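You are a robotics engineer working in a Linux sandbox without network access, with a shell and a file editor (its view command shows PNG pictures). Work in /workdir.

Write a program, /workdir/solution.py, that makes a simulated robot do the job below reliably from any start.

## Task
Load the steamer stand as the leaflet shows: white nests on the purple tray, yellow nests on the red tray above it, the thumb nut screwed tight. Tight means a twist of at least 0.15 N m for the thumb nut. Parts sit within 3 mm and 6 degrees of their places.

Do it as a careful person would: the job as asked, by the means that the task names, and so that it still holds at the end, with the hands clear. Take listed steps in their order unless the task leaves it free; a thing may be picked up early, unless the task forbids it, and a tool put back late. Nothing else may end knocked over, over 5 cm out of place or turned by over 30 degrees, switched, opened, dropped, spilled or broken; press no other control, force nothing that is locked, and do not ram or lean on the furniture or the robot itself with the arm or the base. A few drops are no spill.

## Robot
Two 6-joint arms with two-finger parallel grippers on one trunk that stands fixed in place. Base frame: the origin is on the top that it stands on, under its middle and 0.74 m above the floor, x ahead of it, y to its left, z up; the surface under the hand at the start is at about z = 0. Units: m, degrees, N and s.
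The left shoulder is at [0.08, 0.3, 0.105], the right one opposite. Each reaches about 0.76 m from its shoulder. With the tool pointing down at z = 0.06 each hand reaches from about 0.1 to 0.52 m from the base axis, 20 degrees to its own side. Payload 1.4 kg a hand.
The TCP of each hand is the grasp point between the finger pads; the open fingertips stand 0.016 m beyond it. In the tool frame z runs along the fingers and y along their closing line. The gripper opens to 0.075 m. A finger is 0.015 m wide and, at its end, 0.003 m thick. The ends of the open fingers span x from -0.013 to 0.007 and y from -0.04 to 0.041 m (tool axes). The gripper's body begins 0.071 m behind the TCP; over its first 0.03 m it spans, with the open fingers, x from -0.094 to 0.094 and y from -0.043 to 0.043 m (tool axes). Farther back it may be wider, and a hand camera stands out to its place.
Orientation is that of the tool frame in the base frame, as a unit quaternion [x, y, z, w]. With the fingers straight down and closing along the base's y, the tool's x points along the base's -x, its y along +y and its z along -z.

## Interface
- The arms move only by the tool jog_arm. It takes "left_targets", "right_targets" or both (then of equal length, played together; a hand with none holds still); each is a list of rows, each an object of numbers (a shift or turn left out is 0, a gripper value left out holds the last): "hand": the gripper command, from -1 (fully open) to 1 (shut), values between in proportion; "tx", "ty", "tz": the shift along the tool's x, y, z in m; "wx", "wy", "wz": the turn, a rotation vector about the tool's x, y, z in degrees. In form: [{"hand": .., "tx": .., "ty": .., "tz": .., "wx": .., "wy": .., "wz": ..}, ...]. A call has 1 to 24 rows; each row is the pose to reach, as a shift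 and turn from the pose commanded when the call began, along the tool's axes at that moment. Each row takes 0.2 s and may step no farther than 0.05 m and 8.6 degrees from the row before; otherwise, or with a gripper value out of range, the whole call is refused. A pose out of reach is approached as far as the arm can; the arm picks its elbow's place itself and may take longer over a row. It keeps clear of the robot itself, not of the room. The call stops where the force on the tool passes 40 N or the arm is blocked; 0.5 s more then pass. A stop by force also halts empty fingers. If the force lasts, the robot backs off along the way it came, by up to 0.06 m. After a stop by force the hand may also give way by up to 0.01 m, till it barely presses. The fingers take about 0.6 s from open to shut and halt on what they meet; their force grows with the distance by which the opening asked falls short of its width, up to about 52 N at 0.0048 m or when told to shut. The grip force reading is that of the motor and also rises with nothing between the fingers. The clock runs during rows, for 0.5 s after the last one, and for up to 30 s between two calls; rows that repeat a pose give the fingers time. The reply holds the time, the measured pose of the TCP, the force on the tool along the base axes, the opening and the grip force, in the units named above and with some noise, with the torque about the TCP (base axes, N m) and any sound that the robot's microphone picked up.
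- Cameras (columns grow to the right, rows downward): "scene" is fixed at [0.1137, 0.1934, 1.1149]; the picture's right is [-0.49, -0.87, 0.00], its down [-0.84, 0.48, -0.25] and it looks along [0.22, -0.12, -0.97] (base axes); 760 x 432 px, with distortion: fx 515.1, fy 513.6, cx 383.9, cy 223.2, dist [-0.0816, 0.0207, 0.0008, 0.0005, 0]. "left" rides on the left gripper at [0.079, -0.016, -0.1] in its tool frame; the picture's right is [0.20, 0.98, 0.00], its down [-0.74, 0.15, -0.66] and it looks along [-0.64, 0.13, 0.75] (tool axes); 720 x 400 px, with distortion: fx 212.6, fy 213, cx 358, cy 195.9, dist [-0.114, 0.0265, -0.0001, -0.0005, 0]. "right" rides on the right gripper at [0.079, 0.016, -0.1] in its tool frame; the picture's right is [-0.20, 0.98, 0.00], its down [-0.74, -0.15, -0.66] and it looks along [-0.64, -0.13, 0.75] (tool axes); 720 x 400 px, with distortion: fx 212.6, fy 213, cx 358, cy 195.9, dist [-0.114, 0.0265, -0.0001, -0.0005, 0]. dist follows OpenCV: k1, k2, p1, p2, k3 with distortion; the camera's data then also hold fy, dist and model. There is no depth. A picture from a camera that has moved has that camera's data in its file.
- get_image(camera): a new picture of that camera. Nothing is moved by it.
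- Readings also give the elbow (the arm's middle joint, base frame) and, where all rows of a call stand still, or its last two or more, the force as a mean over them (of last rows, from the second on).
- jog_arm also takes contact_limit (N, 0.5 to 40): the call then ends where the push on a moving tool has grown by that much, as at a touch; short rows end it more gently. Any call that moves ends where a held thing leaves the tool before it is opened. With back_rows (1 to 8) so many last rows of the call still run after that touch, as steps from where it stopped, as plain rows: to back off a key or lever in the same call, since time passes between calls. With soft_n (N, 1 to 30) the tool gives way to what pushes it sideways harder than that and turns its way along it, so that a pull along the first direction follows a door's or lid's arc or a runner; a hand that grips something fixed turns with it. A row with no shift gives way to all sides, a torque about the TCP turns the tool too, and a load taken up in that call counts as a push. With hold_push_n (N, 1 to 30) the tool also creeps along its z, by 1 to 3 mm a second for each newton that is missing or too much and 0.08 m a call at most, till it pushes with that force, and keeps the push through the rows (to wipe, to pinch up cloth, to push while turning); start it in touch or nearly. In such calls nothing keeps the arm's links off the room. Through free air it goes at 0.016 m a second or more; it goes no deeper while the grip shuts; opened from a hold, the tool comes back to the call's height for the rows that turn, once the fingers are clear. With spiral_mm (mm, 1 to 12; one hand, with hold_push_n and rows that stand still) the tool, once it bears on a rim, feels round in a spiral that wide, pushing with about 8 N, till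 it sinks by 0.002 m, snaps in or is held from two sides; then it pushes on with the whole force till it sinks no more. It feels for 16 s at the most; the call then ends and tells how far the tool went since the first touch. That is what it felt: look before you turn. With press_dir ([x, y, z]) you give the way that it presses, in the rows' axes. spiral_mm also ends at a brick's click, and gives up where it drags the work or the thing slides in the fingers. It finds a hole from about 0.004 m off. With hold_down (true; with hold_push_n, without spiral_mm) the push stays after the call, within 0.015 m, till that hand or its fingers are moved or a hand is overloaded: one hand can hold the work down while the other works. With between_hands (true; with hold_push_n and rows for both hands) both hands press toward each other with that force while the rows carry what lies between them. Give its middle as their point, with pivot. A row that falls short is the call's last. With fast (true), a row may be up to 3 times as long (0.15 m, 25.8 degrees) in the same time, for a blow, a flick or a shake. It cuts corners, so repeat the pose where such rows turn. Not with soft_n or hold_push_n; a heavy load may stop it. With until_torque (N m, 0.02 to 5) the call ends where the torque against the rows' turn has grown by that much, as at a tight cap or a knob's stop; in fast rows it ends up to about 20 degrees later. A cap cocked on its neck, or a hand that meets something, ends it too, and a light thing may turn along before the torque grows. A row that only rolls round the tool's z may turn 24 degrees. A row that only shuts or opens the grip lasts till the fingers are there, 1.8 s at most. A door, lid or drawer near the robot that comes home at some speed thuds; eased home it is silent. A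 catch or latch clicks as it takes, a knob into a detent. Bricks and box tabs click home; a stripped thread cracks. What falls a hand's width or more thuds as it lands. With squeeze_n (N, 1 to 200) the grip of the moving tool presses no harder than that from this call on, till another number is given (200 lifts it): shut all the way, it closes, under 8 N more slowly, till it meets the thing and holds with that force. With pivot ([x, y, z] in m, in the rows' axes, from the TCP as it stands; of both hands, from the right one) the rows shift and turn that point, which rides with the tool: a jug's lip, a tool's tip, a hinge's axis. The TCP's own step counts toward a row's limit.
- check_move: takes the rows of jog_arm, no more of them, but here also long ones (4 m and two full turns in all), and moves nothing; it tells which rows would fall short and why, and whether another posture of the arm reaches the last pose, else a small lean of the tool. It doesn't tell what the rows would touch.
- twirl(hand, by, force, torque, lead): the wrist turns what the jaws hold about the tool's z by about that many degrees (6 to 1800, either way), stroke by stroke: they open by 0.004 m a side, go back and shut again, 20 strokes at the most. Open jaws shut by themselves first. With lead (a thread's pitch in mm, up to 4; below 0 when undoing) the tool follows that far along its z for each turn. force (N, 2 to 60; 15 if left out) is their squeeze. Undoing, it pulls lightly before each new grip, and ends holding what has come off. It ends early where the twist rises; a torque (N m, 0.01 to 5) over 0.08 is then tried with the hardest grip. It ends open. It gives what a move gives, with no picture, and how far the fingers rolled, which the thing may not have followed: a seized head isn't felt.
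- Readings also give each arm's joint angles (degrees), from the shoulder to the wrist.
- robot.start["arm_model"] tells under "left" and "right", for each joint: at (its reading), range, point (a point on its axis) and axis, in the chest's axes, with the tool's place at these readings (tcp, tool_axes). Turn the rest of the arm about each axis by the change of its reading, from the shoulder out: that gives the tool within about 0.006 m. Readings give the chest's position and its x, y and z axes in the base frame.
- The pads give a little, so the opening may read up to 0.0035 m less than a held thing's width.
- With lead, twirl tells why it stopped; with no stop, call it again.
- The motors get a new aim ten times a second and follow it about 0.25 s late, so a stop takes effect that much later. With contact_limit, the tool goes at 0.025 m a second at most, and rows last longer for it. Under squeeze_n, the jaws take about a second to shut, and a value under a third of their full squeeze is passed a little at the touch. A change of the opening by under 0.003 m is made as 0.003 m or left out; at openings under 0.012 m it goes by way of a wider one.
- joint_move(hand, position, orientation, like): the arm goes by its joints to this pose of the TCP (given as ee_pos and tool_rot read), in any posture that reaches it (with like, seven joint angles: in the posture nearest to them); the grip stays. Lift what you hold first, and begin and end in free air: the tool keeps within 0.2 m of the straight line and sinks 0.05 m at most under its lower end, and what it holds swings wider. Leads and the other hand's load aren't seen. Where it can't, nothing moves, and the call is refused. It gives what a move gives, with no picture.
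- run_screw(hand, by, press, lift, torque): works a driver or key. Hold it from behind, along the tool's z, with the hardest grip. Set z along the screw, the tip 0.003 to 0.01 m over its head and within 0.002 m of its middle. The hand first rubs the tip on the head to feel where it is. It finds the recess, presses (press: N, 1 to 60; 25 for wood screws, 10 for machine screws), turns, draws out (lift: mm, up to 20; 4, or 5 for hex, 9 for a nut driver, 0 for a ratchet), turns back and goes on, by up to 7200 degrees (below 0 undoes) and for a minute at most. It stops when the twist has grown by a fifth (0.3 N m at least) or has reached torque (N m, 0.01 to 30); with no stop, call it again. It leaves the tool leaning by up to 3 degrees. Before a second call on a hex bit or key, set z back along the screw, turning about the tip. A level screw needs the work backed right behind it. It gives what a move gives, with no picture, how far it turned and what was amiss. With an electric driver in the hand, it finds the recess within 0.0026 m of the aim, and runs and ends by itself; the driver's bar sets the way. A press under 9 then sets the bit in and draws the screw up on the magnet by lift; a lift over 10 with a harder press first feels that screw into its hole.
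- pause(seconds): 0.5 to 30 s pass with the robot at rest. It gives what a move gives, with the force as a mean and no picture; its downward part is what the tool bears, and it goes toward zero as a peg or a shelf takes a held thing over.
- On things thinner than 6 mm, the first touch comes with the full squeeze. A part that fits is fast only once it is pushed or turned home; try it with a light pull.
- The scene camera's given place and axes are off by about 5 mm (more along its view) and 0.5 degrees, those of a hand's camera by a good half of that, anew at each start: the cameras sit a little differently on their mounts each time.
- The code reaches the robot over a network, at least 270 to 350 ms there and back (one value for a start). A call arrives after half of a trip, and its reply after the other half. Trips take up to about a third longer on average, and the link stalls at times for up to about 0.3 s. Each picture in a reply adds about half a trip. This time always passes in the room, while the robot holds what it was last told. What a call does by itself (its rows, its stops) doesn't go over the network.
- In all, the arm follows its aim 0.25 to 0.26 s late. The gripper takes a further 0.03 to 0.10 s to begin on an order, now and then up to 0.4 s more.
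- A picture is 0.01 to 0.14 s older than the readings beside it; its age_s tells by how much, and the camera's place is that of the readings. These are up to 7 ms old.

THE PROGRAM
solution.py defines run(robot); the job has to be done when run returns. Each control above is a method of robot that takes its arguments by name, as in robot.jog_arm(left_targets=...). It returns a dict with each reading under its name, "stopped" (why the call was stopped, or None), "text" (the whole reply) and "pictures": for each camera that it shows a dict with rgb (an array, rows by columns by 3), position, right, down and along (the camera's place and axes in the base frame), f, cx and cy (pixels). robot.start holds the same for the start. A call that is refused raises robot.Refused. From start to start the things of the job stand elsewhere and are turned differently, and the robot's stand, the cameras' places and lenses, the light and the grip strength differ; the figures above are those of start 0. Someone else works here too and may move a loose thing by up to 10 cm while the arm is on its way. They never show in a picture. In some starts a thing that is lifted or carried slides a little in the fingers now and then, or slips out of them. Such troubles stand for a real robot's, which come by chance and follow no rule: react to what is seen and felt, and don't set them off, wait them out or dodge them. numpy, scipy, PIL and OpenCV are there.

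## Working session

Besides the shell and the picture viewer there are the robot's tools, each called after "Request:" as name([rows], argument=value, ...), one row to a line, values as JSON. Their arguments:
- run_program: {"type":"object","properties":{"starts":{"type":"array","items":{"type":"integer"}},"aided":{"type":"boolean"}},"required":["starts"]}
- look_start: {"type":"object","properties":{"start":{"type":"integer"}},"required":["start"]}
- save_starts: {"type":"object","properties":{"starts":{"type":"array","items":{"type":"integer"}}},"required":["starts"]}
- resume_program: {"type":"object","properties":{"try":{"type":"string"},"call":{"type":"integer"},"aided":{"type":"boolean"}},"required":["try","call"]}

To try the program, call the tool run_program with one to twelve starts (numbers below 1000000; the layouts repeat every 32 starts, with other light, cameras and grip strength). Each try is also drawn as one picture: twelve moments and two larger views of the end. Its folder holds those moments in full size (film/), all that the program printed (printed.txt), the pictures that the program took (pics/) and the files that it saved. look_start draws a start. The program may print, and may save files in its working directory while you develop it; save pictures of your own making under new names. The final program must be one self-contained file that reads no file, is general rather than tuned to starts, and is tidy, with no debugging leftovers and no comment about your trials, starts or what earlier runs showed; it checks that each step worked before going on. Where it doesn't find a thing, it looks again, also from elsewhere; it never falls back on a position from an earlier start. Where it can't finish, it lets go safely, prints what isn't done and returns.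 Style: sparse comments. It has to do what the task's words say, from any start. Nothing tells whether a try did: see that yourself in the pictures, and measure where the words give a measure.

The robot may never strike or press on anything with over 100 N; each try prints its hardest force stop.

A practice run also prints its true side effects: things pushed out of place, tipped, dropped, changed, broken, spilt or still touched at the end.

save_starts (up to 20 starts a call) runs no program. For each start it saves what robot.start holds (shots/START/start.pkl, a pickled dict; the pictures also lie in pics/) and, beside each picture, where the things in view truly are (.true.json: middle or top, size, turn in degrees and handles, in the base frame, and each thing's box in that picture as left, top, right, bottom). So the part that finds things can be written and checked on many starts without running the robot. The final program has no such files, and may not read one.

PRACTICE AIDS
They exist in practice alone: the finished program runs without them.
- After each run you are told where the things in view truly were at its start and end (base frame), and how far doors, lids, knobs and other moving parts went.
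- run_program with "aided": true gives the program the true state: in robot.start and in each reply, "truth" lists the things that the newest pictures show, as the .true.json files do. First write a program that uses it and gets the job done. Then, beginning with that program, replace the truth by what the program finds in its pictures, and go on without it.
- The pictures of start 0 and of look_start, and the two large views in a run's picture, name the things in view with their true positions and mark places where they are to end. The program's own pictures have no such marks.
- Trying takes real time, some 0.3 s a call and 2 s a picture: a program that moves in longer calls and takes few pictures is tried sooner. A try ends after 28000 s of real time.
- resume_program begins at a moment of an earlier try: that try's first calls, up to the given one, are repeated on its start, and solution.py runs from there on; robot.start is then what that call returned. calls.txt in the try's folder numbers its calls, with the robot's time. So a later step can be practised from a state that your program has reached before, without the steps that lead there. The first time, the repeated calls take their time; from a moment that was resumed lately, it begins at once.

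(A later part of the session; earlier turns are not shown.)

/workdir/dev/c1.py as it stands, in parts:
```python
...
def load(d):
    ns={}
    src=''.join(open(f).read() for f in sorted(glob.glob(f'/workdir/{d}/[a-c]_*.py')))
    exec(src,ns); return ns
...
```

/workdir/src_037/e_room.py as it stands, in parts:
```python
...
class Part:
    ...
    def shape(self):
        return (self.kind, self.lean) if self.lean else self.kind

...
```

Request:
run_program(starts=[448,449,450,451,452,453,454,455,456,457,458,466], aided=false)

```text
start 448: the program ran to its end; ended at 1625 s after 742 calls; force stops 0; side effects: none; picture: runs/038_start448/film.png
truly, at the start (base frame, m): steamer stand middle [0.321, 0.129, 0.074], turned -85.0 degrees; purple lined steaming tray middle [0.339, 0.401, 0.025], turned -82.0 degrees; white noodle nest middle [0.138, 0.166, 0.009], turned -73.0 degrees; white noodle nest middle [0.494, 0.116, 0.009], turned -37.0 degrees; white noodle nest middle [0.524, 0.337, 0.009], turned 63.0 degrees; white noodle nest middle [0.613, 0.425, 0.009], turned 100.0 degrees; red lined steaming tray middle [0.266, -0.128, 0.025], turned 50.0 degrees; yellow noodle nest middle [0.46, -0.027, 0.009], turned -132.0 degrees; yellow noodle nest middle [0.506, -0.279, 0.009], turned -162.0 degrees; yellow noodle nest middle [0.472, -0.192, 0.009], turned -67.0 degrees; yellow noodle nest middle [0.609, -0.218, 0.009], turned -69.0 degrees; thumb nut middle [0.183, 0.264, 0.012], turned -162.0 degrees; plunger cap middle [0.375, 0.56, 0.011], turned 90.0 degrees; steamer leaflet middle [0.678, 0.122, 0.133], turned -89.0 degrees; stiff dough ball middle [0.265, 0.595, 0.023], turned 90.0 degrees; plunger peg middle [0.375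, 0.635, 0.053], turned 90.0 degrees
truly, at the end (base frame, m): purple lined steaming tray middle [0.321, 0.128, 0.057], turned -85.0 degrees; red lined steaming tray middle [0.321, 0.129, 0.107], turned 100.0 degrees; yellow noodle nest middle [0.378, 0.138, 0.097], turned -99.0 degrees; yellow noodle nest middle [0.263, 0.119, 0.097], turned -113.0 degrees; yellow noodle nest middle [0.33, 0.071, 0.097], turned 35.0 degrees; yellow noodle nest middle [0.311, 0.185, 0.097], turned -2.0 degrees; thumb nut middle [0.321, 0.129, 0.144], turned 122.0 degrees; stiff dough ball middle [0.265, 0.595, 0.023], turned 90.0 degrees; stiff dough ball middle [0.265, 0.655, 0.023], turned 90.0 degrees; stiff dough ball middle [0.265, 0.715, 0.023], turned 90.0 degrees; plunger peg middle [0.375, 0.635, 0.053], turned 90.0 degrees; plunger cap middle [0.375, 0.56, 0.011], turned 90.0 degrees
the left arm stopped: stopped in row 8 (left hand): the held thing left the tool; the commanded pose is now the measured one
the white nest has slipped out of the hand
the right arm stopped: stopped in row 6 (right hand): the held thing left the tool; the commanded pose is now the measured one
the yellow nest has slipped out of the hand
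The stand is loaded and the thumb nut is tight.

start 449: the program ran to its end; ended at 1385 s after 640 calls; force stops 0; side effects: none; picture: runs/038_start449/film.png
truly, at the start (base frame, m): steamer stand middle [0.317, 0.025, 0.074], turned 3.0 degrees; purple lined steaming tray middle [0.251, 0.265, 0.025], turned 178.0 degrees; white noodle nest middle [0.432, 0.354, 0.009], turned 74.0 degrees; white noodle nest middle [0.459, 0.132, 0.009], turned -50.0 degrees; white noodle nest middle [0.423, 0.254, 0.009], turned 168.0 degrees; white noodle nest middle [0.535, 0.333, 0.009], turned -76.0 degrees; red lined steaming tray middle [0.248, -0.286, 0.025], turned -115.0 degrees; yellow noodle nest middle [0.436, -0.136, 0.009], turned -164.0 degrees; yellow noodle nest middle [0.594, -0.264, 0.009], turned 110.0 degrees; yellow noodle nest middle [0.478, -0.265, 0.009], turned -64.0 degrees; yellow noodle nest middle [0.561, -0.371, 0.009], turned -170.0 degrees; thumb nut middle [0.105, 0.018, 0.012], turned 106.0 degrees; plunger cap middle [0.325, 0.46, 0.011], turned 90.0 degrees; plunger peg middle [0.325, 0.535, 0.053], turned 90.0 degrees; stiff dough ball middle [0.215, 0.495, 0.023], turned 90.0 degrees; pale plunger bar middle [0.435, 0.59, 0.008], turned -91.0 degrees
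truly, at the end (base frame, m): purple lined steaming tray middle [0.318, 0.025, 0.057], turned 94.0 degrees; red lined steaming tray middle [0.317, 0.026, 0.107], turned 4.0 degrees; yellow noodle nest middle [0.312, 0.084, 0.097], turned -87.0 degrees; yellow noodle nest middle [0.259, 0.023, 0.097], turned 69.0 degrees; yellow noodle nest middle [0.32, -0.031, 0.097], turned 34.0 degrees; yellow noodle nest middle [0.375, 0.031, 0.097], turned -127.0 degrees; thumb nut middle [0.317, 0.025, 0.144], turned 95.0 degrees; stiff dough ball middle [0.215, 0.555, 0.023], turned 90.0 degrees; stiff dough ball middle [0.215, 0.615, 0.023], turned 90.0 degrees; stiff dough ball middle [0.215, 0.495, 0.023], turned 90.0 degrees; plunger peg middle [0.325, 0.535, 0.053], turned 90.0 degrees; knurled collar middle [0.325, 0.625, 0.007], turned 90.0 degrees; plunger cap middle [0.325, 0.46, 0.011], turned 90.0 degrees
The stand is loaded and the thumb nut is tight.

start 450: the program ran to its end; ended at 1457 s after 685 calls; force stops 0; side effects: none; picture: runs/038_start450/film.png
truly, at the start (base frame, m): steamer stand middle [0.179, -0.017, 0.074], turned -54.0 degrees; purple lined steaming tray middle [0.336, 0.234, 0.025], turned 1.0 degrees; white noodle nest middle [0.499, -0.033, 0.009], turned 83.0 degrees; white noodle nest middle [0.352, 0.03, 0.009], turned -54.0 degrees; white noodle nest middle [0.638, 0.26, 0.009], turned 45.0 degrees; white noodle nest middle [0.49, 0.075, 0.009], turned 114.0 degrees; red lined steaming tray middle [0.236, -0.343, 0.025], turned -173.0 degrees; yellow noodle nest middle [0.457, -0.207, 0.009], turned -28.0 degrees; yellow noodle nest middle [0.41, -0.117, 0.009], turned 8.0 degrees; yellow noodle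 nest middle [0.49, -0.311, 0.009], turned -166.0 degrees; yellow noodle nest middle [0.426, -0.501, 0.009], turned 138.0 degrees; thumb nut middle [0.215, -0.187, 0.012], turned -77.0 degrees; plunger cap middle [0.375, 0.41, 0.011], turned 90.0 degrees; plunger peg middle [0.375, 0.485, 0.053], turned 90.0 degrees; stiff dough ball middle [0.265, 0.445, 0.023], turned 90.0 degrees; stiff dough ball middle [0.265, 0.505, 0.023], turned 90.0 degrees
truly, at the end (base frame, m): steamer stand middle [0.179, -0.017, 0.074], turned -54.0 degrees; red lined steaming tray middle [0.18, -0.017, 0.107], turned -55.0 degrees; yellow noodle nest middle [0.132, -0.049, 0.097], turned 5.0 degrees; yellow noodle nest middle [0.227, 0.016, 0.097], turned 38.0 degrees; yellow noodle nest middle [0.147, 0.032, 0.097], turned -75.0 degrees; yellow noodle nest middle [0.213, -0.066, 0.097], turned -83.0 degrees; thumb nut middle [0.179, -0.017, 0.144], turned -34.0 degrees; stiff dough ball middle [0.265, 0.565, 0.023], turned 90.0 degrees; stiff dough ball middle [0.265, 0.505, 0.023], turned 90.0 degrees; stiff dough ball middle [0.265, 0.445, 0.023], turned 90.0 degrees; plunger peg middle [0.375, 0.485, 0.053], turned 90.0 degrees; knurled collar middle [0.375, 0.575, 0.007], turned 90.0 degrees; plunger cap middle [0.375, 0.41, 0.011], turned 90.0 degrees
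a yellow nest is out of its ring
The stand is loaded and the thumb nut is tight.

start 451: the program ran to its end; ended at 1880 s after 844 calls; force stops 0; side effects: none; picture: runs/038_start451/film.png
truly, at the start (base frame, m): steamer stand middle [0.345, 0.07, 0.074], turned -90.0 degrees; purple lined steaming tray middle [0.251, 0.308, 0.025], turned -27.0 degrees; white noodle nest middle [0.483, 0.11, 0.009], turned 53.0 degrees; white noodle nest middle [0.459, 0.221, 0.009], turned 120.0 degrees; white noodle nest middle [0.465, 0.353, 0.009], turned 58.0 degrees; white noodle nest middle [0.584, 0.4, 0.009], turned 173.0 degrees; red lined steaming tray middle [0.24, -0.141, 0.025], turned -173.0 degrees; yellow noodle nest middle [0.506, 0.017, 0.009], turned 91.0 degrees; yellow noodle nest middle [0.474, -0.115, 0.009], turned 114.0 degrees; yellow noodle nest middle [0.606, -0.196, 0.009], turned -67.0 degrees; yellow noodle nest middle [0.421, -0.214, 0.009], turned 101.0 degrees; thumb nut middle [0.215, 0.052, 0.012], turned 29.0 degrees; plunger cap middle [0.375, 0.51, 0.011], turned 90.0 degrees; stiff dough ball middle [0.265, 0.545, 0.023], turned 90.0 degrees; plunger peg middle [0.375, 0.585, 0.053], turned 90.0 degrees; steamer leaflet middle [0.674, 0.107, 0.133], turned -92.0 degrees
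truly, at the end (base frame, m): purple lined steaming tray middle [0.345, 0.07, 0.057], turned -87.0 degrees; red lined steaming tray middle [0.345, 0.07, 0.107], turned -179.0 degrees; yellow noodle nest middle [0.404, 0.072, 0.097], turned 58.0 degrees; yellow noodle nest middle [0.346, 0.013, 0.097], turned 166.0 degrees; yellow noodle nest middle [0.345, 0.129, 0.097], turned -8.0 degrees; yellow noodle nest middle [0.288, 0.07, 0.097], turned 114.0 degrees; thumb nut middle [0.345, 0.07, 0.144], turned 12.0 degrees; stiff dough ball middle [0.265, 0.545, 0.023], turned 90.0 degrees; stiff dough ball middle [0.265, 0.605, 0.023], turned 90.0 degrees; stiff dough ball middle [0.265, 0.665, 0.023], turned 90.0 degrees; plunger peg middle [0.375, 0.585, 0.053], turned 90.0 degrees; plunger cap middle [0.375, 0.51, 0.011], turned 90.0 degrees; knurled collar middle [0.375, 0.675, 0.007], turned 90.0 degrees
something has moved while the arms were calibrated
The stand is loaded and the thumb nut is tight.

start 452: the program ran to its end; ended at 1382 s after 648 calls; force stops 0; side effects: none; picture: runs/038_start452/film.png
truly, at the start (base frame, m): steamer stand middle [0.361, 0.082, 0.074], turned 138.0 degrees; purple lined steaming tray middle [0.425, 0.348, 0.025], turned 25.0 degrees; white noodle nest middle [0.467, -0.039, 0.009], turned 5.0 degrees; white noodle nest middle [0.572, 0.079, 0.009], turned 75.0 degrees; white noodle nest middle [0.547, 0.203, 0.009], turned 99.0 degrees; white noodle nest middle [0.657, 0.167, 0.009], turned -171.0 degrees; red lined steaming tray middle [0.13, -0.098, 0.025], turned -44.0 degrees; yellow noodle nest middle [0.29, 0.211, 0.009], turned -104.0 degrees; yellow noodle nest middle [0.372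, -0.334, 0.009], turned -68.0 degrees; yellow noodle nest middle [0.326, -0.178, 0.009], turned 127.0 degrees; yellow noodle nest middle [0.252, -0.275, 0.009], turned -136.0 degrees; thumb nut middle [0.28, -0.011, 0.012], turned -95.0 degrees; stiff dough ball middle [0.643, 0.481, 0.023], turned 45.0 degrees; plunger cap middle [0.697, 0.378, 0.011], turned 45.0 degrees; steamer leaflet middle [0.602, -0.122, 0.133], turned -135.0 degrees; stiff dough ball middle [0.686, 0.523, 0.023], turned 45.0 degrees
truly, at the end (base frame, m): purple lined steaming tray middle [0.362, 0.082, 0.057], turned -42.0 degrees; white noodle nest middle [0.322, 0.039, 0.047], turned 18.0 degrees; red lined steaming tray middle [0.361, 0.082, 0.107], turned 46.0 degrees; yellow noodle nest middle [0.32, 0.121, 0.097], turned -84.0 degrees; yellow noodle nest middle [0.403, 0.04, 0.097], turned 34.0 degrees; yellow noodle nest middle [0.402, 0.122, 0.097], turned 73.0 degrees; yellow noodle nest middle [0.32, 0.039, 0.097], turned -66.0 degrees; thumb nut middle [0.361, 0.082, 0.144], turned -122.0 degrees
The stand is loaded and the thumb nut is tight.

start 453: the program ran to its end; ended at 1318 s after 642 calls; force stops 0; side effects: none; picture: runs/038_start453/film.png
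truly, at the start (base frame, m): steamer stand middle [0.34, -0.251, 0.074], turned -81.0 degrees; purple lined steaming tray middle [0.229, -0.017, 0.025], turned -99.0 degrees; white noodle nest middle [0.485, -0.203, 0.009], turned 89.0 degrees; white noodle nest middle [0.409, -0.035, 0.009], turned 53.0 degrees; white noodle nest middle [0.506, -0.014, 0.009], turned 118.0 degrees; white noodle nest middle [0.444, 0.095, 0.009], turned 144.0 degrees; red lined steaming tray middle [0.171, -0.526, 0.025], turned 118.0 degrees; yellow noodle nest middle [0.504, -0.317, 0.009], turned 91.0 degrees; yellow noodle nest middle [0.425, -0.441, 0.009], turned 90.0 degrees; yellow noodle nest middle [0.56, -0.552, 0.009], turned 138.0 degrees; yellow noodle nest middle [0.464, -0.607, 0.009], turned -43.0 degrees; thumb nut middle [0.17, -0.273, 0.012], turned 117.0 degrees; plunger peg middle [0.375, 0.285, 0.053], turned 90.0 degrees; plunger cap middle [0.375, 0.21, 0.011], turned 90.0 degrees; knurled collar middle [0.375, 0.375, 0.007], turned 90.0 degrees; pale plunger bar middle [0.485, 0.34, 0.008], turned -91.0 degrees
truly, at the end (base frame, m): steamer stand middle [0.34, -0.251, 0.074], turned -81.0 degrees; purple lined steaming tray middle [0.341, -0.251, 0.057], turned -171.0 degrees; white noodle nest middle [0.398, -0.242, 0.047], turned 85.0 degrees; white noodle nest middle [0.35, -0.308, 0.047], turned -21.0 degrees; white noodle nest middle [0.332, -0.194, 0.047], turned 89.0 degrees; white noodle nest middle [0.285, -0.261, 0.047], turned 96.0 degrees; red lined steaming tray middle [0.341, -0.251, 0.107], turned -171.0 degrees; yellow noodle nest middle [0.331, -0.192, 0.097], turned 115.0 degrees; yellow noodle nest middle [0.35, -0.308, 0.097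], turned 70.0 degrees; yellow noodle nest middle [0.285, -0.259, 0.097], turned 178.0 degrees; yellow noodle nest middle [0.398, -0.241, 0.097], turned -8.0 degrees; thumb nut middle [0.34, -0.251, 0.144], turned 153.0 degrees; six-sided die ring middle [0.27, 0.67, 0.018], turned -90.0 degrees; stiff dough ball middle [0.265, 0.365, 0.023], turned 90.0 degrees; stiff dough ball middle [0.265, 0.305, 0.023], turned 90.0 degrees
The stand is loaded and the thumb nut is tight.

start 454: the program ran to its end; ended at 1416 s after 658 calls; force stops 0; side effects: none; picture: runs/038_start454/film.png
truly, at the start (base frame, m): steamer stand middle [0.351, -0.212, 0.074], turned -89.0 degrees; purple lined steaming tray middle [0.199, 0.044, 0.025], turned 69.0 degrees; white noodle nest middle [0.483, -0.225, 0.009], turned 92.0 degrees; white noodle nest middle [0.463, -0.075, 0.009], turned 131.0 degrees; white noodle nest middle [0.388, 0.054, 0.009], turned -156.0 degrees; white noodle nest middle [0.563, 0.127, 0.009], turned -159.0 degrees; red lined steaming tray middle [0.235, -0.488, 0.025], turned -75.0 degrees; yellow noodle nest middle [0.416, -0.411, 0.009], turned 151.0 degrees; yellow noodle nest middle [0.17, -0.285, 0.009], turned 19.0 degrees; yellow noodle nest middle [0.439, -0.568, 0.009], turned 164.0 degrees; yellow noodle nest middle [0.646, -0.532, 0.009], turned 0.0 degrees; thumb nut middle [0.24, -0.325, 0.012], turned 90.0 degrees; plunger peg middle [0.375, 0.285, 0.053], turned 90.0 degrees; plunger cap middle [0.375, 0.21, 0.011], turned 90.0 degrees; knurled collar middle [0.375, 0.375, 0.007], turned 90.0 degrees; pale plunger bar middle [0.485, 0.34, 0.008], turned -91.0 degrees
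truly, at the end (base frame, m): steamer stand middle [0.351, -0.212, 0.074], turned -89.0 degrees; purple lined steaming tray middle [0.351, -0.212, 0.057], turned 2.0 degrees; white noodle nest middle [0.353, -0.27, 0.047], turned 156.0 degrees; white noodle nest middle [0.41, -0.211, 0.047], turned 84.0 degrees; white noodle nest middle [0.294, -0.213, 0.047], turned 167.0 degrees; white noodle nest middle [0.349, -0.153, 0.047], turned 145.0 degrees; red lined steaming tray middle [0.351, -0.212, 0.107], turned 0.0 degrees; yellow noodle nest middle [0.294, -0.211, 0.097], turned -177.0 degrees; yellow noodle nest middle [0.35, -0.27, 0.097], turned -48.0 degrees; yellow noodle nest middle [0.409, -0.211, 0.097], turned -138.0 degrees; yellow noodle nest middle [0.351, -0.153, 0.097], turned 17.0 degrees; thumb nut middle [0.351, -0.212, 0.144], turned 34.0 degrees; six-sided die ring middle [0.27, 0.67, 0.018], turned -90.0 degrees; stiff dough ball middle [0.265, 0.365, 0.023], turned 90.0 degrees; stiff dough ball middle [0.265, 0.305, 0.023], turned 90.0 degrees
The stand is loaded and the thumb nut is tight.

start 455: the program ran to its end; ended at 1297 s after 597 calls; force stops 0; side effects: none; picture: runs/038_start455/film.png
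truly, at the start (base frame, m): steamer stand middle [0.345, 0.135, 0.074], turned -91.0 degrees; purple lined steaming tray middle [0.264, 0.367, 0.025], turned -25.0 degrees; white noodle nest middle [0.489, 0.299, 0.009], turned -20.0 degrees; white noodle nest middle [0.465, 0.397, 0.009], turned 111.0 degrees; white noodle nest middle [0.47, 0.526, 0.009], turned -125.0 degrees; white noodle nest middle [0.583, 0.439, 0.009], turned 146.0 degrees; red lined steaming tray middle [0.208, -0.094, 0.025], turned 161.0 degrees; yellow noodle nest middle [0.531, 0.13, 0.009], turned 82.0 degrees; yellow noodle nest middle [0.398, -0.038, 0.009], turned 110.0 degrees; yellow noodle nest middle [0.41, -0.127, 0.009], turned -98.0 degrees; yellow noodle nest middle [0.646, -0.15, 0.009], turned -68.0 degrees; thumb nut middle [0.151, 0.073, 0.012], turned -25.0 degrees; steamer leaflet middle [0.678, 0.156, 0.133], turned -90.0 degrees; plunger cap middle [0.375, 0.61, 0.011], turned 90.0 degrees; stiff dough ball middle [0.265, 0.645, 0.023], turned 90.0 degrees; plunger peg middle [0.375, 0.685, 0.053], turned 90.0 degrees
truly, at the end (base frame, m): purple lined steaming tray middle [0.345, 0.135, 0.057], turned -92.0 degrees; red lined steaming tray middle [0.346, 0.135, 0.107], turned 179.0 degrees; yellow noodle nest middle [0.347, 0.192, 0.097], turned 77.0 degrees; yellow noodle nest middle [0.404, 0.133, 0.097], turned 116.0 degrees; yellow noodle nest middle [0.344, 0.077, 0.097], turned -67.0 degrees; yellow noodle nest middle [0.289, 0.136, 0.097], turned -77.0 degrees; thumb nut middle [0.345, 0.135, 0.144], turned -58.0 degrees; stiff dough ball middle [0.265, 0.645, 0.023], turned 90.0 degrees; stiff dough ball middle [0.265, 0.705, 0.023], turned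 90.0 degrees; stiff dough ball middle [0.265, 0.765, 0.023], turned 90.0 degrees; plunger peg middle [0.375, 0.685, 0.053], turned 90.0 degrees; plunger cap middle [0.375, 0.61, 0.011], turned 90.0 degrees
The stand is loaded and the thumb nut is tight.

start 456: the program ran to its end; ended at 1996 s after 937 calls; force stops 0; side effects: none; picture: runs/038_start456/film.png
truly, at the start (base frame, m): steamer stand middle [0.319, -0.144, 0.074], turned -89.0 degrees; purple lined steaming tray middle [0.229, 0.114, 0.025], turned 20.0 degrees; white noodle nest middle [0.467, -0.006, 0.009], turned 6.0 degrees; white noodle nest middle [0.408, 0.194, 0.009], turned -83.0 degrees; white noodle nest middle [0.49, 0.1, 0.009], turned 151.0 degrees; white noodle nest middle [0.506, 0.229, 0.009], turned 7.0 degrees; red lined steaming tray middle [0.268, -0.444, 0.025], turned 150.0 degrees; yellow noodle nest middle [0.466, -0.376, 0.009], turned 64.0 degrees; yellow noodle nest middle [0.49, -0.191, 0.009], turned 59.0 degrees; yellow noodle nest middle [0.614, -0.428, 0.009], turned -88.0 degrees; yellow noodle nest middle [0.583, -0.551, 0.009], turned -84.0 degrees; thumb nut middle [0.247, -0.268, 0.012], turned 65.0 degrees; plunger cap middle [0.375, 0.31, 0.011], turned 90.0 degrees; plunger peg middle [0.375, 0.385, 0.053], turned 90.0 degrees; stiff dough ball middle [0.265, 0.345, 0.023], turned 90.0 degrees; stiff dough ball middle [0.265, 0.405, 0.023], turned 90.0 degrees
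truly, at the end (base frame, m): purple lined steaming tray middle [0.318, -0.144, 0.057], turned 0.0 degrees; white noodle nest middle [0.317, -0.086, 0.047], turned 44.0 degrees; red lined steaming tray middle [0.319, -0.144, 0.107], turned -179.0 degrees; yellow noodle nest middle [0.32, -0.202, 0.097], turned -14.0 degrees; yellow noodle nest middle [0.377, -0.143, 0.097], turned 29.0 degrees; yellow noodle nest middle [0.26, -0.145, 0.097], turned -39.0 degrees; yellow noodle nest middle [0.318, -0.088, 0.097], turned 14.0 degrees; thumb nut middle [0.319, -0.144, 0.144], turned 12.0 degrees; stiff dough ball middle [0.265, 0.465, 0.023], turned 90.0 degrees; stiff dough ball middle [0.265, 0.405, 0.023], turned 90.0 degrees; stiff dough ball middle [0.265, 0.345, 0.023], turned 90.0 degrees; six-sided die ring middle [0.27, 0.77, 0.018], turned -90.0 degrees; knurled collar middle [0.375, 0.475, 0.007], turned 90.0 degrees; plunger peg middle [0.375, 0.385, 0.053], turned 90.0 degrees
the left arm stopped: stopped in row 9 (left hand): the held thing left the tool; the commanded pose is now the measured one
the white nest has slipped out of the hand
the white nest does not go into its ring
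the right arm stopped: stopped in row 11 (right hand): the held thing left the tool; the commanded pose is now the measured one
the yellow nest has slipped out of the hand
The stand is loaded and the thumb nut is tight.

start 457: the program ran to its end; ended at 1719 s after 800 calls; force stops 0; side effects: none; picture: runs/038_start457/film.png
truly, at the start (base frame, m): steamer stand middle [0.345, -0.186, 0.074], turned -95.0 degrees; purple lined steaming tray middle [0.217, 0.05, 0.025], turned -71.0 degrees; white noodle nest middle [0.495, -0.18, 0.009], turned 90.0 degrees; white noodle nest middle [0.503, -0.097, 0.009], turned 2.0 degrees; white noodle nest middle [0.444, 0.048, 0.009], turned 166.0 degrees; white noodle nest middle [0.636, 0.047, 0.009], turned 177.0 degrees; red lined steaming tray middle [0.224, -0.488, 0.025], turned 171.0 degrees; yellow noodle nest middle [0.515, -0.275, 0.009], turned -123.0 degrees; yellow noodle nest middle [0.495, -0.368, 0.009], turned 130.0 degrees; yellow noodle nest middle [0.427, -0.51, 0.009], turned 157.0 degrees; yellow noodle nest middle [0.554, -0.61, 0.009], turned -107.0 degrees; thumb nut middle [0.335, -0.322, 0.012], turned 159.0 degrees; plunger peg middle [0.375, 0.285, 0.053], turned 90.0 degrees; plunger cap middle [0.375, 0.21, 0.011], turned 90.0 degrees; knurled collar middle [0.375, 0.375, 0.007], turned 90.0 degrees; pale plunger bar middle [0.485, 0.34, 0.008], turned -91.0 degrees
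truly, at the end (base frame, m): purple lined steaming tray middle [0.345, -0.186, 0.057], turned 174.0 degrees; red lined steaming tray middle [0.345, -0.186, 0.107], turned -96.0 degrees; yellow noodle nest middle [0.404, -0.191, 0.097], turned -154.0 degrees; yellow noodle nest middle [0.339, -0.242, 0.097], turned 127.0 degrees; yellow noodle nest middle [0.289, -0.18, 0.097], turned -170.0 degrees; yellow noodle nest middle [0.352, -0.128, 0.097], turned -6.0 degrees; thumb nut middle [0.345, -0.186, 0.144], turned -173.0 degrees; six-sided die ring middle [0.27, 0.67, 0.018], turned -90.0 degrees; stiff dough ball middle [0.265, 0.365, 0.023], turned 90.0 degrees; stiff dough ball middle [0.265, 0.305, 0.023], turned 90.0 degrees
the right arm stopped: stopped in row 6 (right hand): the held thing left the tool; the commanded pose is now the measured one
the purple tray has slipped out of the hand
the right arm stopped: stopped in row 7 (right hand): the held thing left the tool; the commanded pose is now the measured one
the yellow nest has slipped out of the hand
The stand is loaded and the thumb nut is tight.

start 458: the program ran to its end; ended at 1336 s after 643 calls; force stops 0; side effects: none; picture: runs/038_start458/film.png
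truly, at the start (base frame, m): steamer stand middle [0.337, -0.213, 0.074], turned -73.0 degrees; purple lined steaming tray middle [0.284, 0.056, 0.025], turned 14.0 degrees; white noodle nest middle [0.519, -0.18, 0.009], turned 93.0 degrees; white noodle nest middle [0.506, -0.094, 0.009], turned 134.0 degrees; white noodle nest middle [0.502, 0.033, 0.009], turned 177.0 degrees; white noodle nest middle [0.588, 0.078, 0.009], turned -154.0 degrees; red lined steaming tray middle [0.216, -0.572, 0.025], turned 142.0 degrees; yellow noodle nest middle [0.493, -0.278, 0.009], turned -121.0 degrees; yellow noodle nest middle [0.449, -0.369, 0.009], turned 79.0 degrees; yellow noodle nest middle [0.428, -0.489, 0.009], turned 54.0 degrees; yellow noodle nest middle [0.505, -0.623, 0.009], turned 168.0 degrees; thumb nut middle [0.158, -0.307, 0.012], turned -156.0 degrees; plunger peg middle [0.375, 0.285, 0.053], turned 90.0 degrees; plunger cap middle [0.375, 0.21, 0.011], turned 90.0 degrees; knurled collar middle [0.375, 0.375, 0.007], turned 90.0 degrees; pale plunger bar middle [0.485, 0.34, 0.008], turned -91.0 degrees
truly, at the end (base frame, m): steamer stand middle [0.337, -0.213, 0.074], turned -73.0 degrees; purple lined steaming tray middle [0.338, -0.213, 0.057], turned 17.0 degrees; white noodle nest middle [0.393, -0.196, 0.047], turned 34.0 degrees; white noodle nest middle [0.356, -0.268, 0.047], turned -34.0 degrees; white noodle nest middle [0.283, -0.229, 0.047], turned 164.0 degrees; white noodle nest middle [0.321, -0.158, 0.047], turned -176.0 degrees; red lined steaming tray middle [0.338, -0.213, 0.107], turned -163.0 degrees; yellow noodle nest middle [0.321, -0.159, 0.097], turned 98.0 degrees; yellow noodle nest middle [0.357, -0.268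, 0.097], turned 61.0 degrees; yellow noodle nest middle [0.284, -0.23, 0.097], turned 101.0 degrees; yellow noodle nest middle [0.394, -0.196, 0.097], turned -149.0 degrees; thumb nut middle [0.337, -0.213, 0.144], turned -111.0 degrees; six-sided die ring middle [0.27, 0.67, 0.018], turned -90.0 degrees; stiff dough ball middle [0.265, 0.365, 0.023], turned 90.0 degrees; stiff dough ball middle [0.265, 0.305, 0.023], turned 90.0 degrees
The stand is loaded and the thumb nut is tight.

start 466: the program ran to its end; ended at 2212 s after 1025 calls; force stops 0; side effects: none; picture: runs/038_start466/film.png
truly, at the start (base frame, m): steamer stand middle [0.363, 0.148, 0.074], turned -94.0 degrees; purple lined steaming tray middle [0.303, 0.384, 0.025], turned 67.0 degrees; white noodle nest middle [0.503, 0.208, 0.009], turned 78.0 degrees; white noodle nest middle [0.482, 0.29, 0.009], turned 101.0 degrees; white noodle nest middle [0.495, 0.425, 0.009], turned 123.0 degrees; white noodle nest middle [0.565, 0.579, 0.009], turned -15.0 degrees; red lined steaming tray middle [0.226, -0.118, 0.025], turned -74.0 degrees; yellow noodle nest middle [0.502, 0.049, 0.009], turned 67.0 degrees; yellow noodle nest middle [0.419, -0.196, 0.009], turned 19.0 degrees; yellow noodle nest middle [0.443, -0.096, 0.009], turned -156.0 degrees; yellow noodle nest middle [0.671, -0.13, 0.009], turned 122.0 degrees; thumb nut middle [0.216, 0.148, 0.012], turned 24.0 degrees; steamer leaflet middle [0.663, 0.176, 0.133], turned -92.0 degrees; plunger cap middle [0.375, 0.61, 0.011], turned 90.0 degrees; stiff dough ball middle [0.265, 0.645, 0.023], turned 90.0 degrees; plunger peg middle [0.375, 0.685, 0.053], turned 90.0 degrees
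truly, at the end (base frame, m): purple lined steaming tray middle [0.363, 0.147, 0.057], turned -4.0 degrees; red lined steaming tray middle [0.363, 0.148, 0.107], turned 1.0 degrees; yellow noodle nest middle [0.421, 0.149, 0.097], turned 63.0 degrees; yellow noodle nest middle [0.364, 0.09, 0.097], turned 55.0 degrees; yellow noodle nest middle [0.363, 0.205, 0.097], turned -159.0 degrees; yellow noodle nest middle [0.306, 0.147, 0.097], turned 179.0 degrees; thumb nut middle [0.363, 0.148, 0.144], turned -28.0 degrees; stiff dough ball middle [0.265, 0.645, 0.023], turned 90.0 degrees; stiff dough ball middle [0.265, 0.705, 0.023], turned 90.0 degrees; stiff dough ball middle [0.265, 0.765, 0.023], turned 90.0 degrees; plunger peg middle [0.375, 0.685, 0.053], turned 90.0 degrees; plunger cap middle [0.375, 0.61, 0.011], turned 90.0 degrees
something has moved while the arms were calibrated
the left arm stopped: stopped in row 9 (left hand): the held thing left the tool; the commanded pose is now the measured one
the white nest has slipped out of the hand
the left arm stopped: stopped in row 6 (left hand): the held thing left the tool; the commanded pose is now the measured one
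the red tray has slipped out of the hand
the right arm stopped: right hand out of reach, approached as far as the arm can
The stand is loaded and the thumb nut is tight.
```

```bash
cd /workdir; cat > dev/c12.py <<'EOF'
import pickle,glob,sys,numpy as np,re
w=lambda a:(a+45)%90-45
for d in sorted(glob.glob('/workdir/runs/03[016]_*')):
    try: st,L=pickle.load(open(d+'/log.pkl','rb'))
    except Exception: continue
    sy=None; seq={'purple l':[], 'red l':[]}
    for i,(n,k,r) in enumerate(L):
        for x in r.get('truth') or []:
            if x['name'].startswith('steamer stand'): sy=x['yaw']
        for x in r.get('truth') or []:
            for t,z in (('purple l',.057),('red l',.107)):
                if x['name'].startswith(t) and abs(x['centre'][2]-z)<.002 and x['tilt']<2:
                    v=w(x['yaw']-sy)
                    if not seq[t] or seq[t][-1][1]!=v: seq[t].append((i+1,v))
    N=open(d+'/notes.txt').read()
    stops=re.findall(r'down 0.106 (\S+) \[([^\]]*)\]',N)
    print(d[-12:], {t[:3]:[(i,int(v)) for i,v in s][-5:] for t,s in seq.items()}, [(a,b.split()[-1]) for a,b in stops])
EOF
python dev/c12.py; ls runs/038_start448 runs/038_start448/pics | head -30; ls runs/038_start448/pics | wc -l
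```

```text
030_start226 {'pur': [(182, 1)], 'red': [(356, 0), (595, -1)]} [('7', '2.86'), ('-7', '-6.61'), ('7', '4.78'), ('-7', '-6.43')]
030_start245 {'pur': [(179, 0)], 'red': [(338, 0), (368, -1), (393, 0), (442, 1)]} [('7', '6.84'), ('-7', '-3.88'), ('7', '5.75'), ('-7', '-5.61')]
030_start258 {'pur': [(259, 1), (750, 2)], 'red': [(477, 0), (623, -1), (750, 0)]} [('7', '3.4'), ('-7', '-6.69'), ('7', '4.77'), ('-7', '-6.41')]
030_start260 {'pur': [(186, -23), (208, 1), (236, 2), (291, 1)], 'red': [(363, 0)]} [('7', '2.48'), ('-7', '-6.98'), ('7', '5.04'), ('-7', '-6.47')]
030_start263 {'pur': [(179, 0)], 'red': [(334, 0), (514, 1), (714, 0)]} [('7', '6.8'), ('-7', '-5.02'), ('7', '6.'), ('-7', '-5.51')]
030_start266 {'pur': [(359, -4), (378, 0)], 'red': [(528, 0), (581, 1), (635, 2)]} [('7', '2.46'), ('-7', '-6.9'), ('7', '5.39'), ('-7', '-6.17')]
030_start269 {'pur': [(178, 15), (203, 2)], 'red': [(348, 0), (420, -2)]} [('10', '4.9'), ('-4', '-3.81'), ('7', '4.25'), ('-7', '-6.89')]
030_start272 {'pur': [(163, -24), (187, -2)], 'red': [(343, -1)]} [('4', '4.09'), ('-10', '-3.44'), ('7', '7.02'), ('-7', '-4.26')]
030_start275 {'pur': [(191, 0)], 'red': [(338, 0), (506, -1)]} [('11', '7.28'), ('-3', '-2.86'), ('7', '5.55'), ('-7', '-6.23')]
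030_start277 {'pur': [(178, -1)], 'red': [(391, 0), (550, 1), (756, 0), (757, 1), (761, 0)]} [('7', '6.72'), ('-7', '-4.94'), ('7', '6.22'), ('-7', '-5.56')]
030_start281 {'pur': [(353, 0)], 'red': [(489, 0), (567, 1)]} [('7', '6.19'), ('-7', '-5.65'), ('7', '5.79'), ('-7', '-5.85')]
030_start287 {'pur': [(284, 0)], 'red': [(438, 0)]} [('7', '6.03'), ('-7', '-5.84'), ('7', '5.85'), ('-7', '-5.84')]
031_start288 {'pur': [(159, 3)], 'red': [(330, 1), (361, 2), (362, 1), (385, 2), (449, 1)]} [('16', '9.96'), ('2', '1.67'), ('7', '4.59'), ('-7', '-6.83')]
031_start290 {'pur': [(183, 0)], 'red': [(381, 0), (431, 1), (483, 0)]} [('7', '6.04'), ('-7', '-5.72'), ('7', '5.6'), ('-7', '-5.88')]
031_start291 {'pur': [(403, 0)], 'red': [(544, 0), (655, 1)]} [('7', '5.94'), ('-7', '-5.59'), ('7', '5.78'), ('-7', '-5.84')]
031_start293 {'pur': [(178, -18), (197, -1)], 'red': [(347, 0), (399, -1), (455, 0), (528, -1)]} [('7', '7.13'), ('-7', '-4.34'), ('7', '6.1'), ('-7', '-5.65')]
031_start299 {'pur': [(162, -29), (187, -1)], 'red': [(353, 0)]} [('11', '10.63'), ('-3', '-0.76'), ('7', '6.31'), ('-7', '-5.17')]
031_start302 {'pur': [(178, 44), (197, 1)], 'red': [(355, 0), (465, 2), (466, -1), (552, -2)]} [('7', '4.'), ('-7', '-7.04'), ('7', '5.37'), ('-7', '-6.19')]
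031_start307 {'pur': [(190, 2)], 'red': [(403, 1), (428, 2), (482, 1)]} [('15', '7.94'), ('1', '0.56'), ('7', '3.91'), ('-7', '-6.81')]
031_start309 {'pur': [(161, -25), (179, 1)], 'red': [(342, 0), (451, 1)]} [('11', '8.3'), ('-3', '-3.08'), ('7', '4.84'), ('-7', '-6.18')]
031_start313 {'pur': [(158, -9), (181, 1)], 'red': [(327, 0)]} [('11', '4.2'), ('-3', '-3.62'), ('7', '3.73'), ('-7', '-7.01')]
031_start315 {'pur': [(163, 29), (184, 1)], 'red': [(333, 1), (364, 2), (396, 1), (422, 2)]} [('7', '4.14'), ('-7', '-6.54'), ('7', '5.46'), ('-7', '-6.07')]
031_start317 {'pur': [(197, 1)], 'red': [(531, 0), (700, -1)]} [('7', '2.69'), ('-7', '-7.19'), ('7', '4.56'), ('-7', '-6.56')]
031_start341 {'pur': [(179, -1)], 'red': [(337, 0), (387, 1), (388, 0), (444, 1), (445, 0)]} [('7', '6.99'), ('-7', '-3.19'), ('7', '6.29'), ('-7', '-5.62')]
036_start417 {'pur': [(385, 0)], 'red': [(530, 0), (648, -1), (649, 1)]} [('7', '6.05'), ('-7', '-5.38'), ('7', '5.97'), ('-7', '-5.39')]
036_start422 {'pur': [(181, 0)], 'red': [(334, 0), (411, 2), (633, 1)]} [('7', '5.38'), ('-7', '-6.52'), ('7', '5.66'), ('-7', '-6.19')]
036_start424 {'pur': [(192, -1)], 'red': [(428, 0), (459, -1), (460, 0)]} [('3', '3.13'), ('-11', '-7.61'), ('7', '6.11'), ('-7', '-4.85')]
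036_start425 {'pur': [(182, 24), (207, -1)], 'red': [(386, -1)]} [('7', '6.45'), ('-7', '-4.97'), ('7', '6.09'), ('-7', '-5.23')]
036_start428 {'pur': [(197, -18), (221, -1)], 'red': [(364, -1), (454, 0)]} [('3', '2.96'), ('-11', '-8.82'), ('7', '6.3'), ('-7', '-5.28')]
036_start431 {'pur': [(205, 0)], 'red': [(349, 0)]} [('7', '4.95'), ('-7', '-6.53'), ('7', '6.02'), ('-7', '-5.61')]
036_start433 {'pur': [(186, 1)], 'red': [(336, 0)]} [('7', '1.96'), ('-7', '-7.21'), ('7', '4.53'), ('-7', '-6.12')]
036_start434 {'pur': [(203, 0)], 'red': []} [('7', '5.2'), ('-7', '-6.2')]
036_start436 {'pur': [(485, 0)], 'red': [(643, 0), (735, 1)]} [('7', '6.59'), ('-7', '-5.07'), ('7', '5.85'), ('-7', '-5.56')]
036_start439 {'pur': [(198, 0)], 'red': [(352, 0), (407, -1)]} [('7', '5.53'), ('-7', '-6.65'), ('7', '5.64'), ('-7', '-6.')]
036_start444 {'pur': [(181, 6), (205, 2)], 'red': [(352, 1), (406, 0), (457, -1)]} [('7', '2.2'), ('-7', '-7.01'), ('7', '4.48'), ('-7', '-6.67')]
036_start446 {'pur': [(184, 0)], 'red': [(326, 0), (455, -1)]} [('7', '6.6'), ('-7', '-4.1'), ('7', '5.99'), ('-7', '-5.68')]
runs/038_start448:
calls.txt
film
film.png
pics
printed.txt
solution.py

runs/038_start448/pics:
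000_left.json
000_left.png
000_right.json
000_right.png
000_scene.json
000_scene.png
013_left.json
013_left.png
017_left.json
017_left.png
021_left.json
021_left.png
027_left.json
027_left.png
031_left.json
031_left.png
035_left.json
035_left.png
041_right.json
041_right.png
045_right.json
458
```

View /workdir/runs/038_start448/film.png

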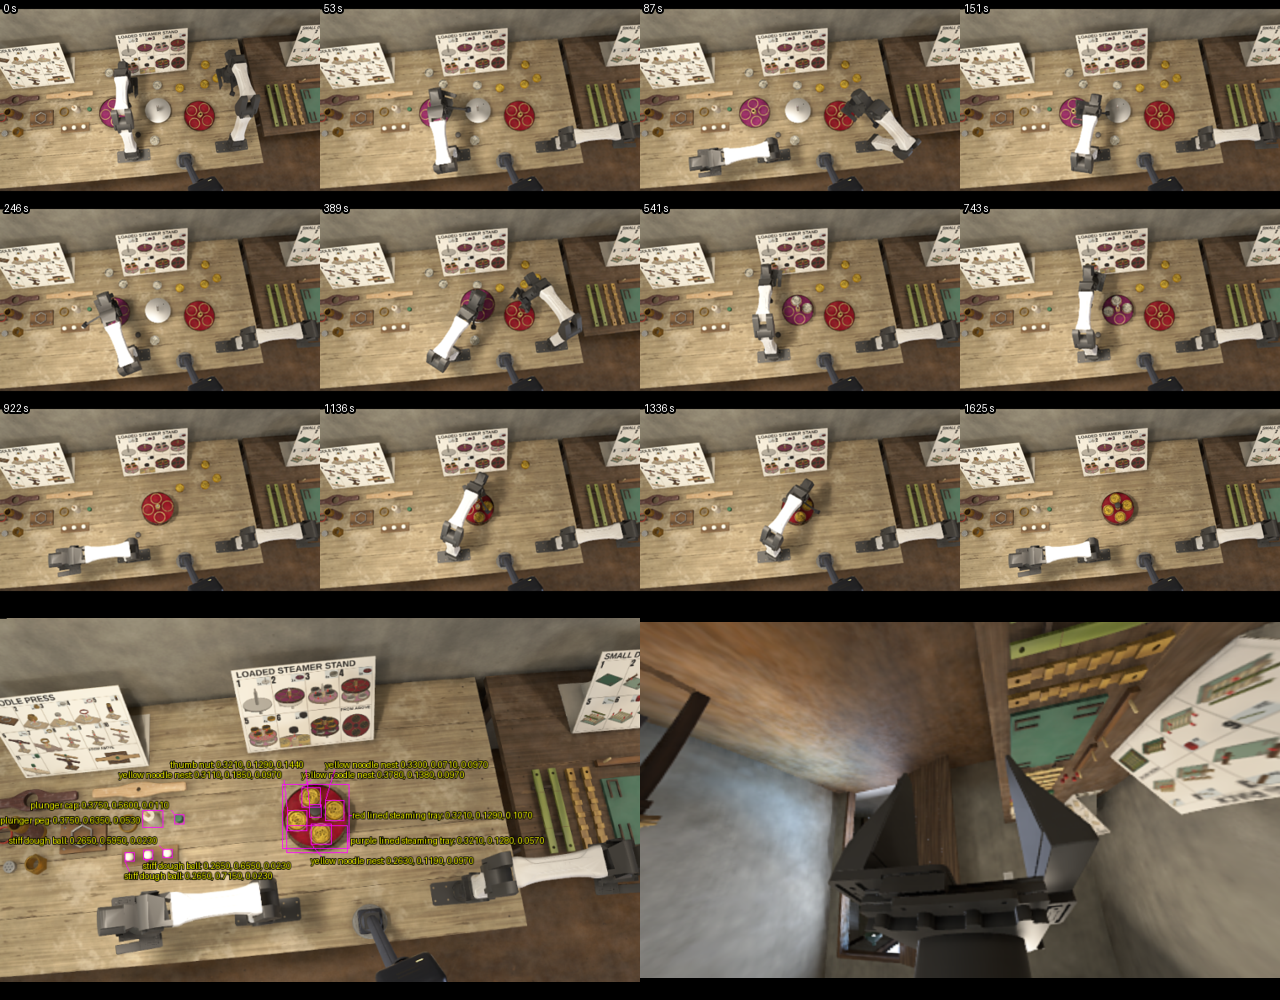

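```bash
cd /workdir && ls runs/038_start448/film; head -c 1500 runs/038_start448/calls.txt; grep -n -i "stop\|slip" runs/038_start448/calls.txt | head; cat runs/038_start448/pics/013_left.json; cat dev/lib.py; cat dev/replay.py
```

```text
00_0s.png
01_53s.png
02_87s.png
03_151s.png
04_246s.png
05_389s.png
06_541s.png
07_743s.png
08_922s.png
09_1136s.png
10_1336s.png
11_1625s.png
1 1.0 s joint_move
2 4.1 s jog_arm
3 8.8 s jog_arm
4 9.9 s joint_move
5 13.0 s jog_arm
6 17.7 s jog_arm
7 21.6 s jog_arm
8 25.5 s jog_arm
9 26.6 s jog_arm
10 26.9 s get_image
11 30.5 s jog_arm
12 31.6 s jog_arm
13 32.0 s get_image
14 36.0 s jog_arm
15 37.0 s jog_arm
16 37.4 s get_image
17 42.1 s jog_arm
18 46.6 s jog_arm
19 47.7 s jog_arm
20 48.1 s get_image
21 51.8 s jog_arm
22 52.9 s jog_arm
23 53.3 s get_image
24 56.8 s jog_arm
25 58.0 s jog_arm
26 58.4 s get_image
27 62.1 s jog_arm
28 66.1 s jog_arm
29 69.9 s jog_arm
30 71.0 s jog_arm
31 71.4 s get_image
32 75.0 s jog_arm
33 76.1 s jog_arm
34 76.5 s get_image
35 80.4 s jog_arm
36 81.5 s jog_arm
37 81.9 s get_image
38 86.6 s jog_arm
39 91.1 s jog_arm
40 92.2 s jog_arm
41 92.6 s get_image
42 96.2 s jog_arm
43 97.2 s jog_arm
44 97.6 s get_image
45 101.1 s jog_arm
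46 102.3 s jog_arm
47 102.7 s get_image
48 113.5 s jog_arm
49 119.0 s jog_arm
50 120.1 s jog_arm
51 120.5 s get_image
52 124.4 s jog_arm
53 125.5 s jog_arm
54 125.8 s get_image
55 130.6 s jog_arm
56 135.0 s jog_arm
57 136.1 s jog_arm
58 136.4 s get_image
59 141.7 s jog_arm
60 146.4 s jog_arm
61 147.5 s jog_arm
62 147.9 s get_image
63 151.3 s jog_arm
64 152.4 s jog_arm
65 152.8 s get_image
66 158.6 s jog_arm
67 163.9 s jog_arm
68 165.0 s jog_arm
69 165.4 s get_image
70 168.8 s jog_arm
71 170.0 s jog_arm
72 170.4 s get_image
73 174.3 s jog_arm
74 178.0 s jog_arm
75 183.8 s jog_arm
76 189.0 s jog_arm
77 190.1 s jog_arm
78 190.4 s get_image
79 194.0 s jog_arm
80 195.2 s{"position": [0.0367, 0.5213, 0.3554], "right": [0.1932, 0.8438, 0.5006], "down": [0.6477, -0.493, 0.5808], "along": [0.737, 0.212, -0.6419], "f": 212.6, "cx": 358.0, "cy": 195.9, "fy": 213.0, "dist": [-0.114, 0.0265, -0.0001, -0.0005, 0], "model": "radial", "age_s": 0.013}import glob,pickle,json,sys,time
for f in sorted(glob.glob('/workdir/src/[a-y]_*.py')): exec(compile(open(f).read(),f,'exec'))
exec(open('/workdir/dev/debug.py').read())
class Fake:
    def __init__(s,start): s.start=start
def overlay(view,curves,box=None,k=3,pad=12,flip=None):
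    im=cv2.resize(view.rgb[...,::-1].clip(0,255).astype(np.uint8),None,fx=k,fy=k,interpolation=cv2.INTER_CUBIC)
    U=[view.pixels(P) for P in curves]
    for uv in U:
        for u in uv: cv2.circle(im,tuple(np.round((u+.5)*k-.5).astype(int).tolist()),1,(0,255,0),-1)
    if box is None: U=np.vstack(U); box=np.r_[U.min(0)-pad,U.max(0)+pad]
    b=(np.clip(box,0,2000)*k).astype(int); im=im[b[1]:b[3],b[0]:b[2]]
    return cv2.rotate(im,cv2.ROTATE_180) if view.name!='scene' and im.size else im
def sheet(ims,out='/workdir/dev/m1.png',cols=4,size=(400,300)):
    M=np.zeros((-(-len(ims)//cols)*size[1],cols*size[0],3),np.uint8)
    for n,im in enumerate(ims):
        if not im.size: continue
        s=min(size[0]/im.shape[1],size[1]/im.shape[0]); im=cv2.resize(im,(max(1,int(im.shape[1]*s)),max(1,int(im.shape[0]*s))),interpolation=cv2.INTER_AREA if s<1 else cv2.INTER_CUBIC)
        M[n//cols*size[1]:,n%cols*size[0]:][:im.shape[0],:im.shape[1]]=im
    cv2.imwrite(out,M)
def edgepts(view,edges,T): return apply(T,edges(apply(inverse(T),view.pose[:3,3]))[0])
def loadviews(f='/workdir/dev/views.pkl'):
    for s,d,t,w in pickle.load(open(f,'rb')):
        v=View.__new__(View); v.__dict__=d; yield s,v,t,w
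# replay(run, upto) -> (namespace, job): runs the run's own solution.py on its logged replies
import pickle, cv2, numpy as np, sys
class Done(BaseException): pass
class Replay:
    class Refused(Exception): pass
    def __init__(s, run, upto):
        s.start, s.log = pickle.load(open(f'/workdir/runs/{run}/log.pkl', 'rb')); s.n, s.upto = 0, min(upto, len(s.log))
    def __getattr__(s, name):
        if name.startswith('__'): raise AttributeError(name)
        def call(**k):
            if s.n >= s.upto: raise Done()
            n, kk, r = s.log[s.n]
            if n != name:
                if name == 'joint_move': raise s.Refused('replayed')
                print('diverged at', s.n, name, n); raise Done()
            s.n += 1
            r = dict(r)
            if r.get('pictures'): r['pictures'] = {c: {**p, 'rgb': cv2.imdecode(p['rgb'], 1)} for c, p in r['pictures'].items()}
            return r
        return call
def replay(run, upto, current=False):
    ns = {'__name__': 'sol'}
    exec(compile(open('/workdir/solution.py' if current else f'/workdir/runs/{run}/solution.py').read(), 'sol', 'exec'), ns)
    ns['checkpoint'] = lambda *a: None
    job = ns['Job'](ns['Spy'](Replay(run, upto)))
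    try: job.work()
    except Done: pass
    return ns, job
def chartpic(ns, job, view):
    MX, MY = ns['MAP_X'], ns['MAP_Y']
    rgb, valid = view.plan(MX, MY, 0); im = rgb.clip(0, 255).astype(np.uint8)[..., ::-1].copy(); im[~valid] //= 3
    cells = ns['vec'](MX[:, None], MY, 0)
    im = cv2.resize(im, None, fx=2, fy=2)
    for m, c in ((job.room.clutter < 0, (255, 0, 0)), (job.room.leaflet_gap(cells) < 0, (0, 0, 255))):
        cs, _ = cv2.findContours(cv2.resize(m.astype(np.uint8), None, fx=2, fy=2), cv2.RETR_LIST, cv2.CHAIN_APPROX_NONE); cv2.drawContours(im, cs, -1, c, 1)
    for p in job.parts:
        cv2.circle(im, (int((p.place[1] - MY[0]) * 400), int((p.place[0] - MX[0]) * 400)), int(p.radius * 400), (0, 255, 0), 1)
    return cv2.rotate(im, cv2.ROTATE_180)
```

```bash
cd /workdir && python - <<'EOF'
import cv2,numpy as np,glob
ims=[]
for f in sorted(glob.glob('runs/038_start448/film/*.png'))[-4:]:
    im=cv2.imread(f); print(im.shape)
    h,w=im.shape[:2]
    cx,cy=int(w*317/640),int(h*(816-618)/364)
    r=int(w*.075)
    ims.append(cv2.resize(im[cy-r:cy+r,cx-r:cx+r],(400,400),interpolation=cv2.INTER_CUBIC))
cv2.imwrite('dev/m1.png',np.hstack(ims))
EOF
```

```text
(400, 640, 3)
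(400, 640, 3)
(400, 640, 3)
(400, 640, 3)
```

View /workdir/dev/m1.png

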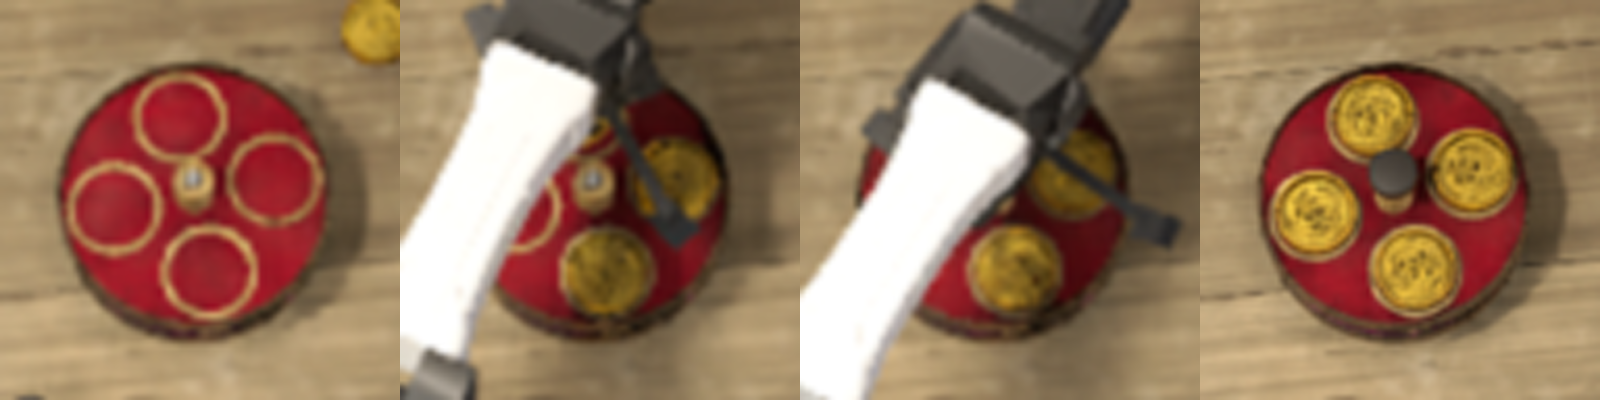

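```bash
cd /workdir && cat > dev/upics.py <<'EOF'
# usage: upics.py run t0 t1 [step]  -> sheet of an unaided run's pictures between these times
import sys,glob,cv2,numpy as np,re
run,t0,t1=sys.argv[1],float(sys.argv[2]),float(sys.argv[3]); step=int(sys.argv[4]) if len(sys.argv)>4 else 1
T={int(l.split()[0]):float(l.split()[1]) for l in open(f'/workdir/runs/{run}/calls.txt')}
fs=[(int(f.split('/')[-1].split('_')[0]),f) for f in glob.glob(f'/workdir/runs/{run}/pics/*.png')]
fs=[(n,f) for n,f in sorted(fs) if n in T and t0<=T[n]<=t1][::step]
ims=[]
for n,f in fs:
    im=cv2.rotate(cv2.imread(f),cv2.ROTATE_180)[40:,160:560]
    im=cv2.resize(im,(266,240),interpolation=cv2.INTER_AREA); cv2.putText(im,f'#{n} {T[n]:.0f}s {f.split("_")[-1][0]}',(3,14),0,.5,(0,255,0),1); ims.append(im)
while len(ims)%6: ims.append(0*ims[0])
cv2.imwrite('/workdir/dev/m1.png',np.vstack([np.hstack(ims[i:i+6]) for i in range(0,len(ims),6)])); print(len(fs))
EOF
python dev/upics.py 038_start448 1125 1345
```

```text
34
```

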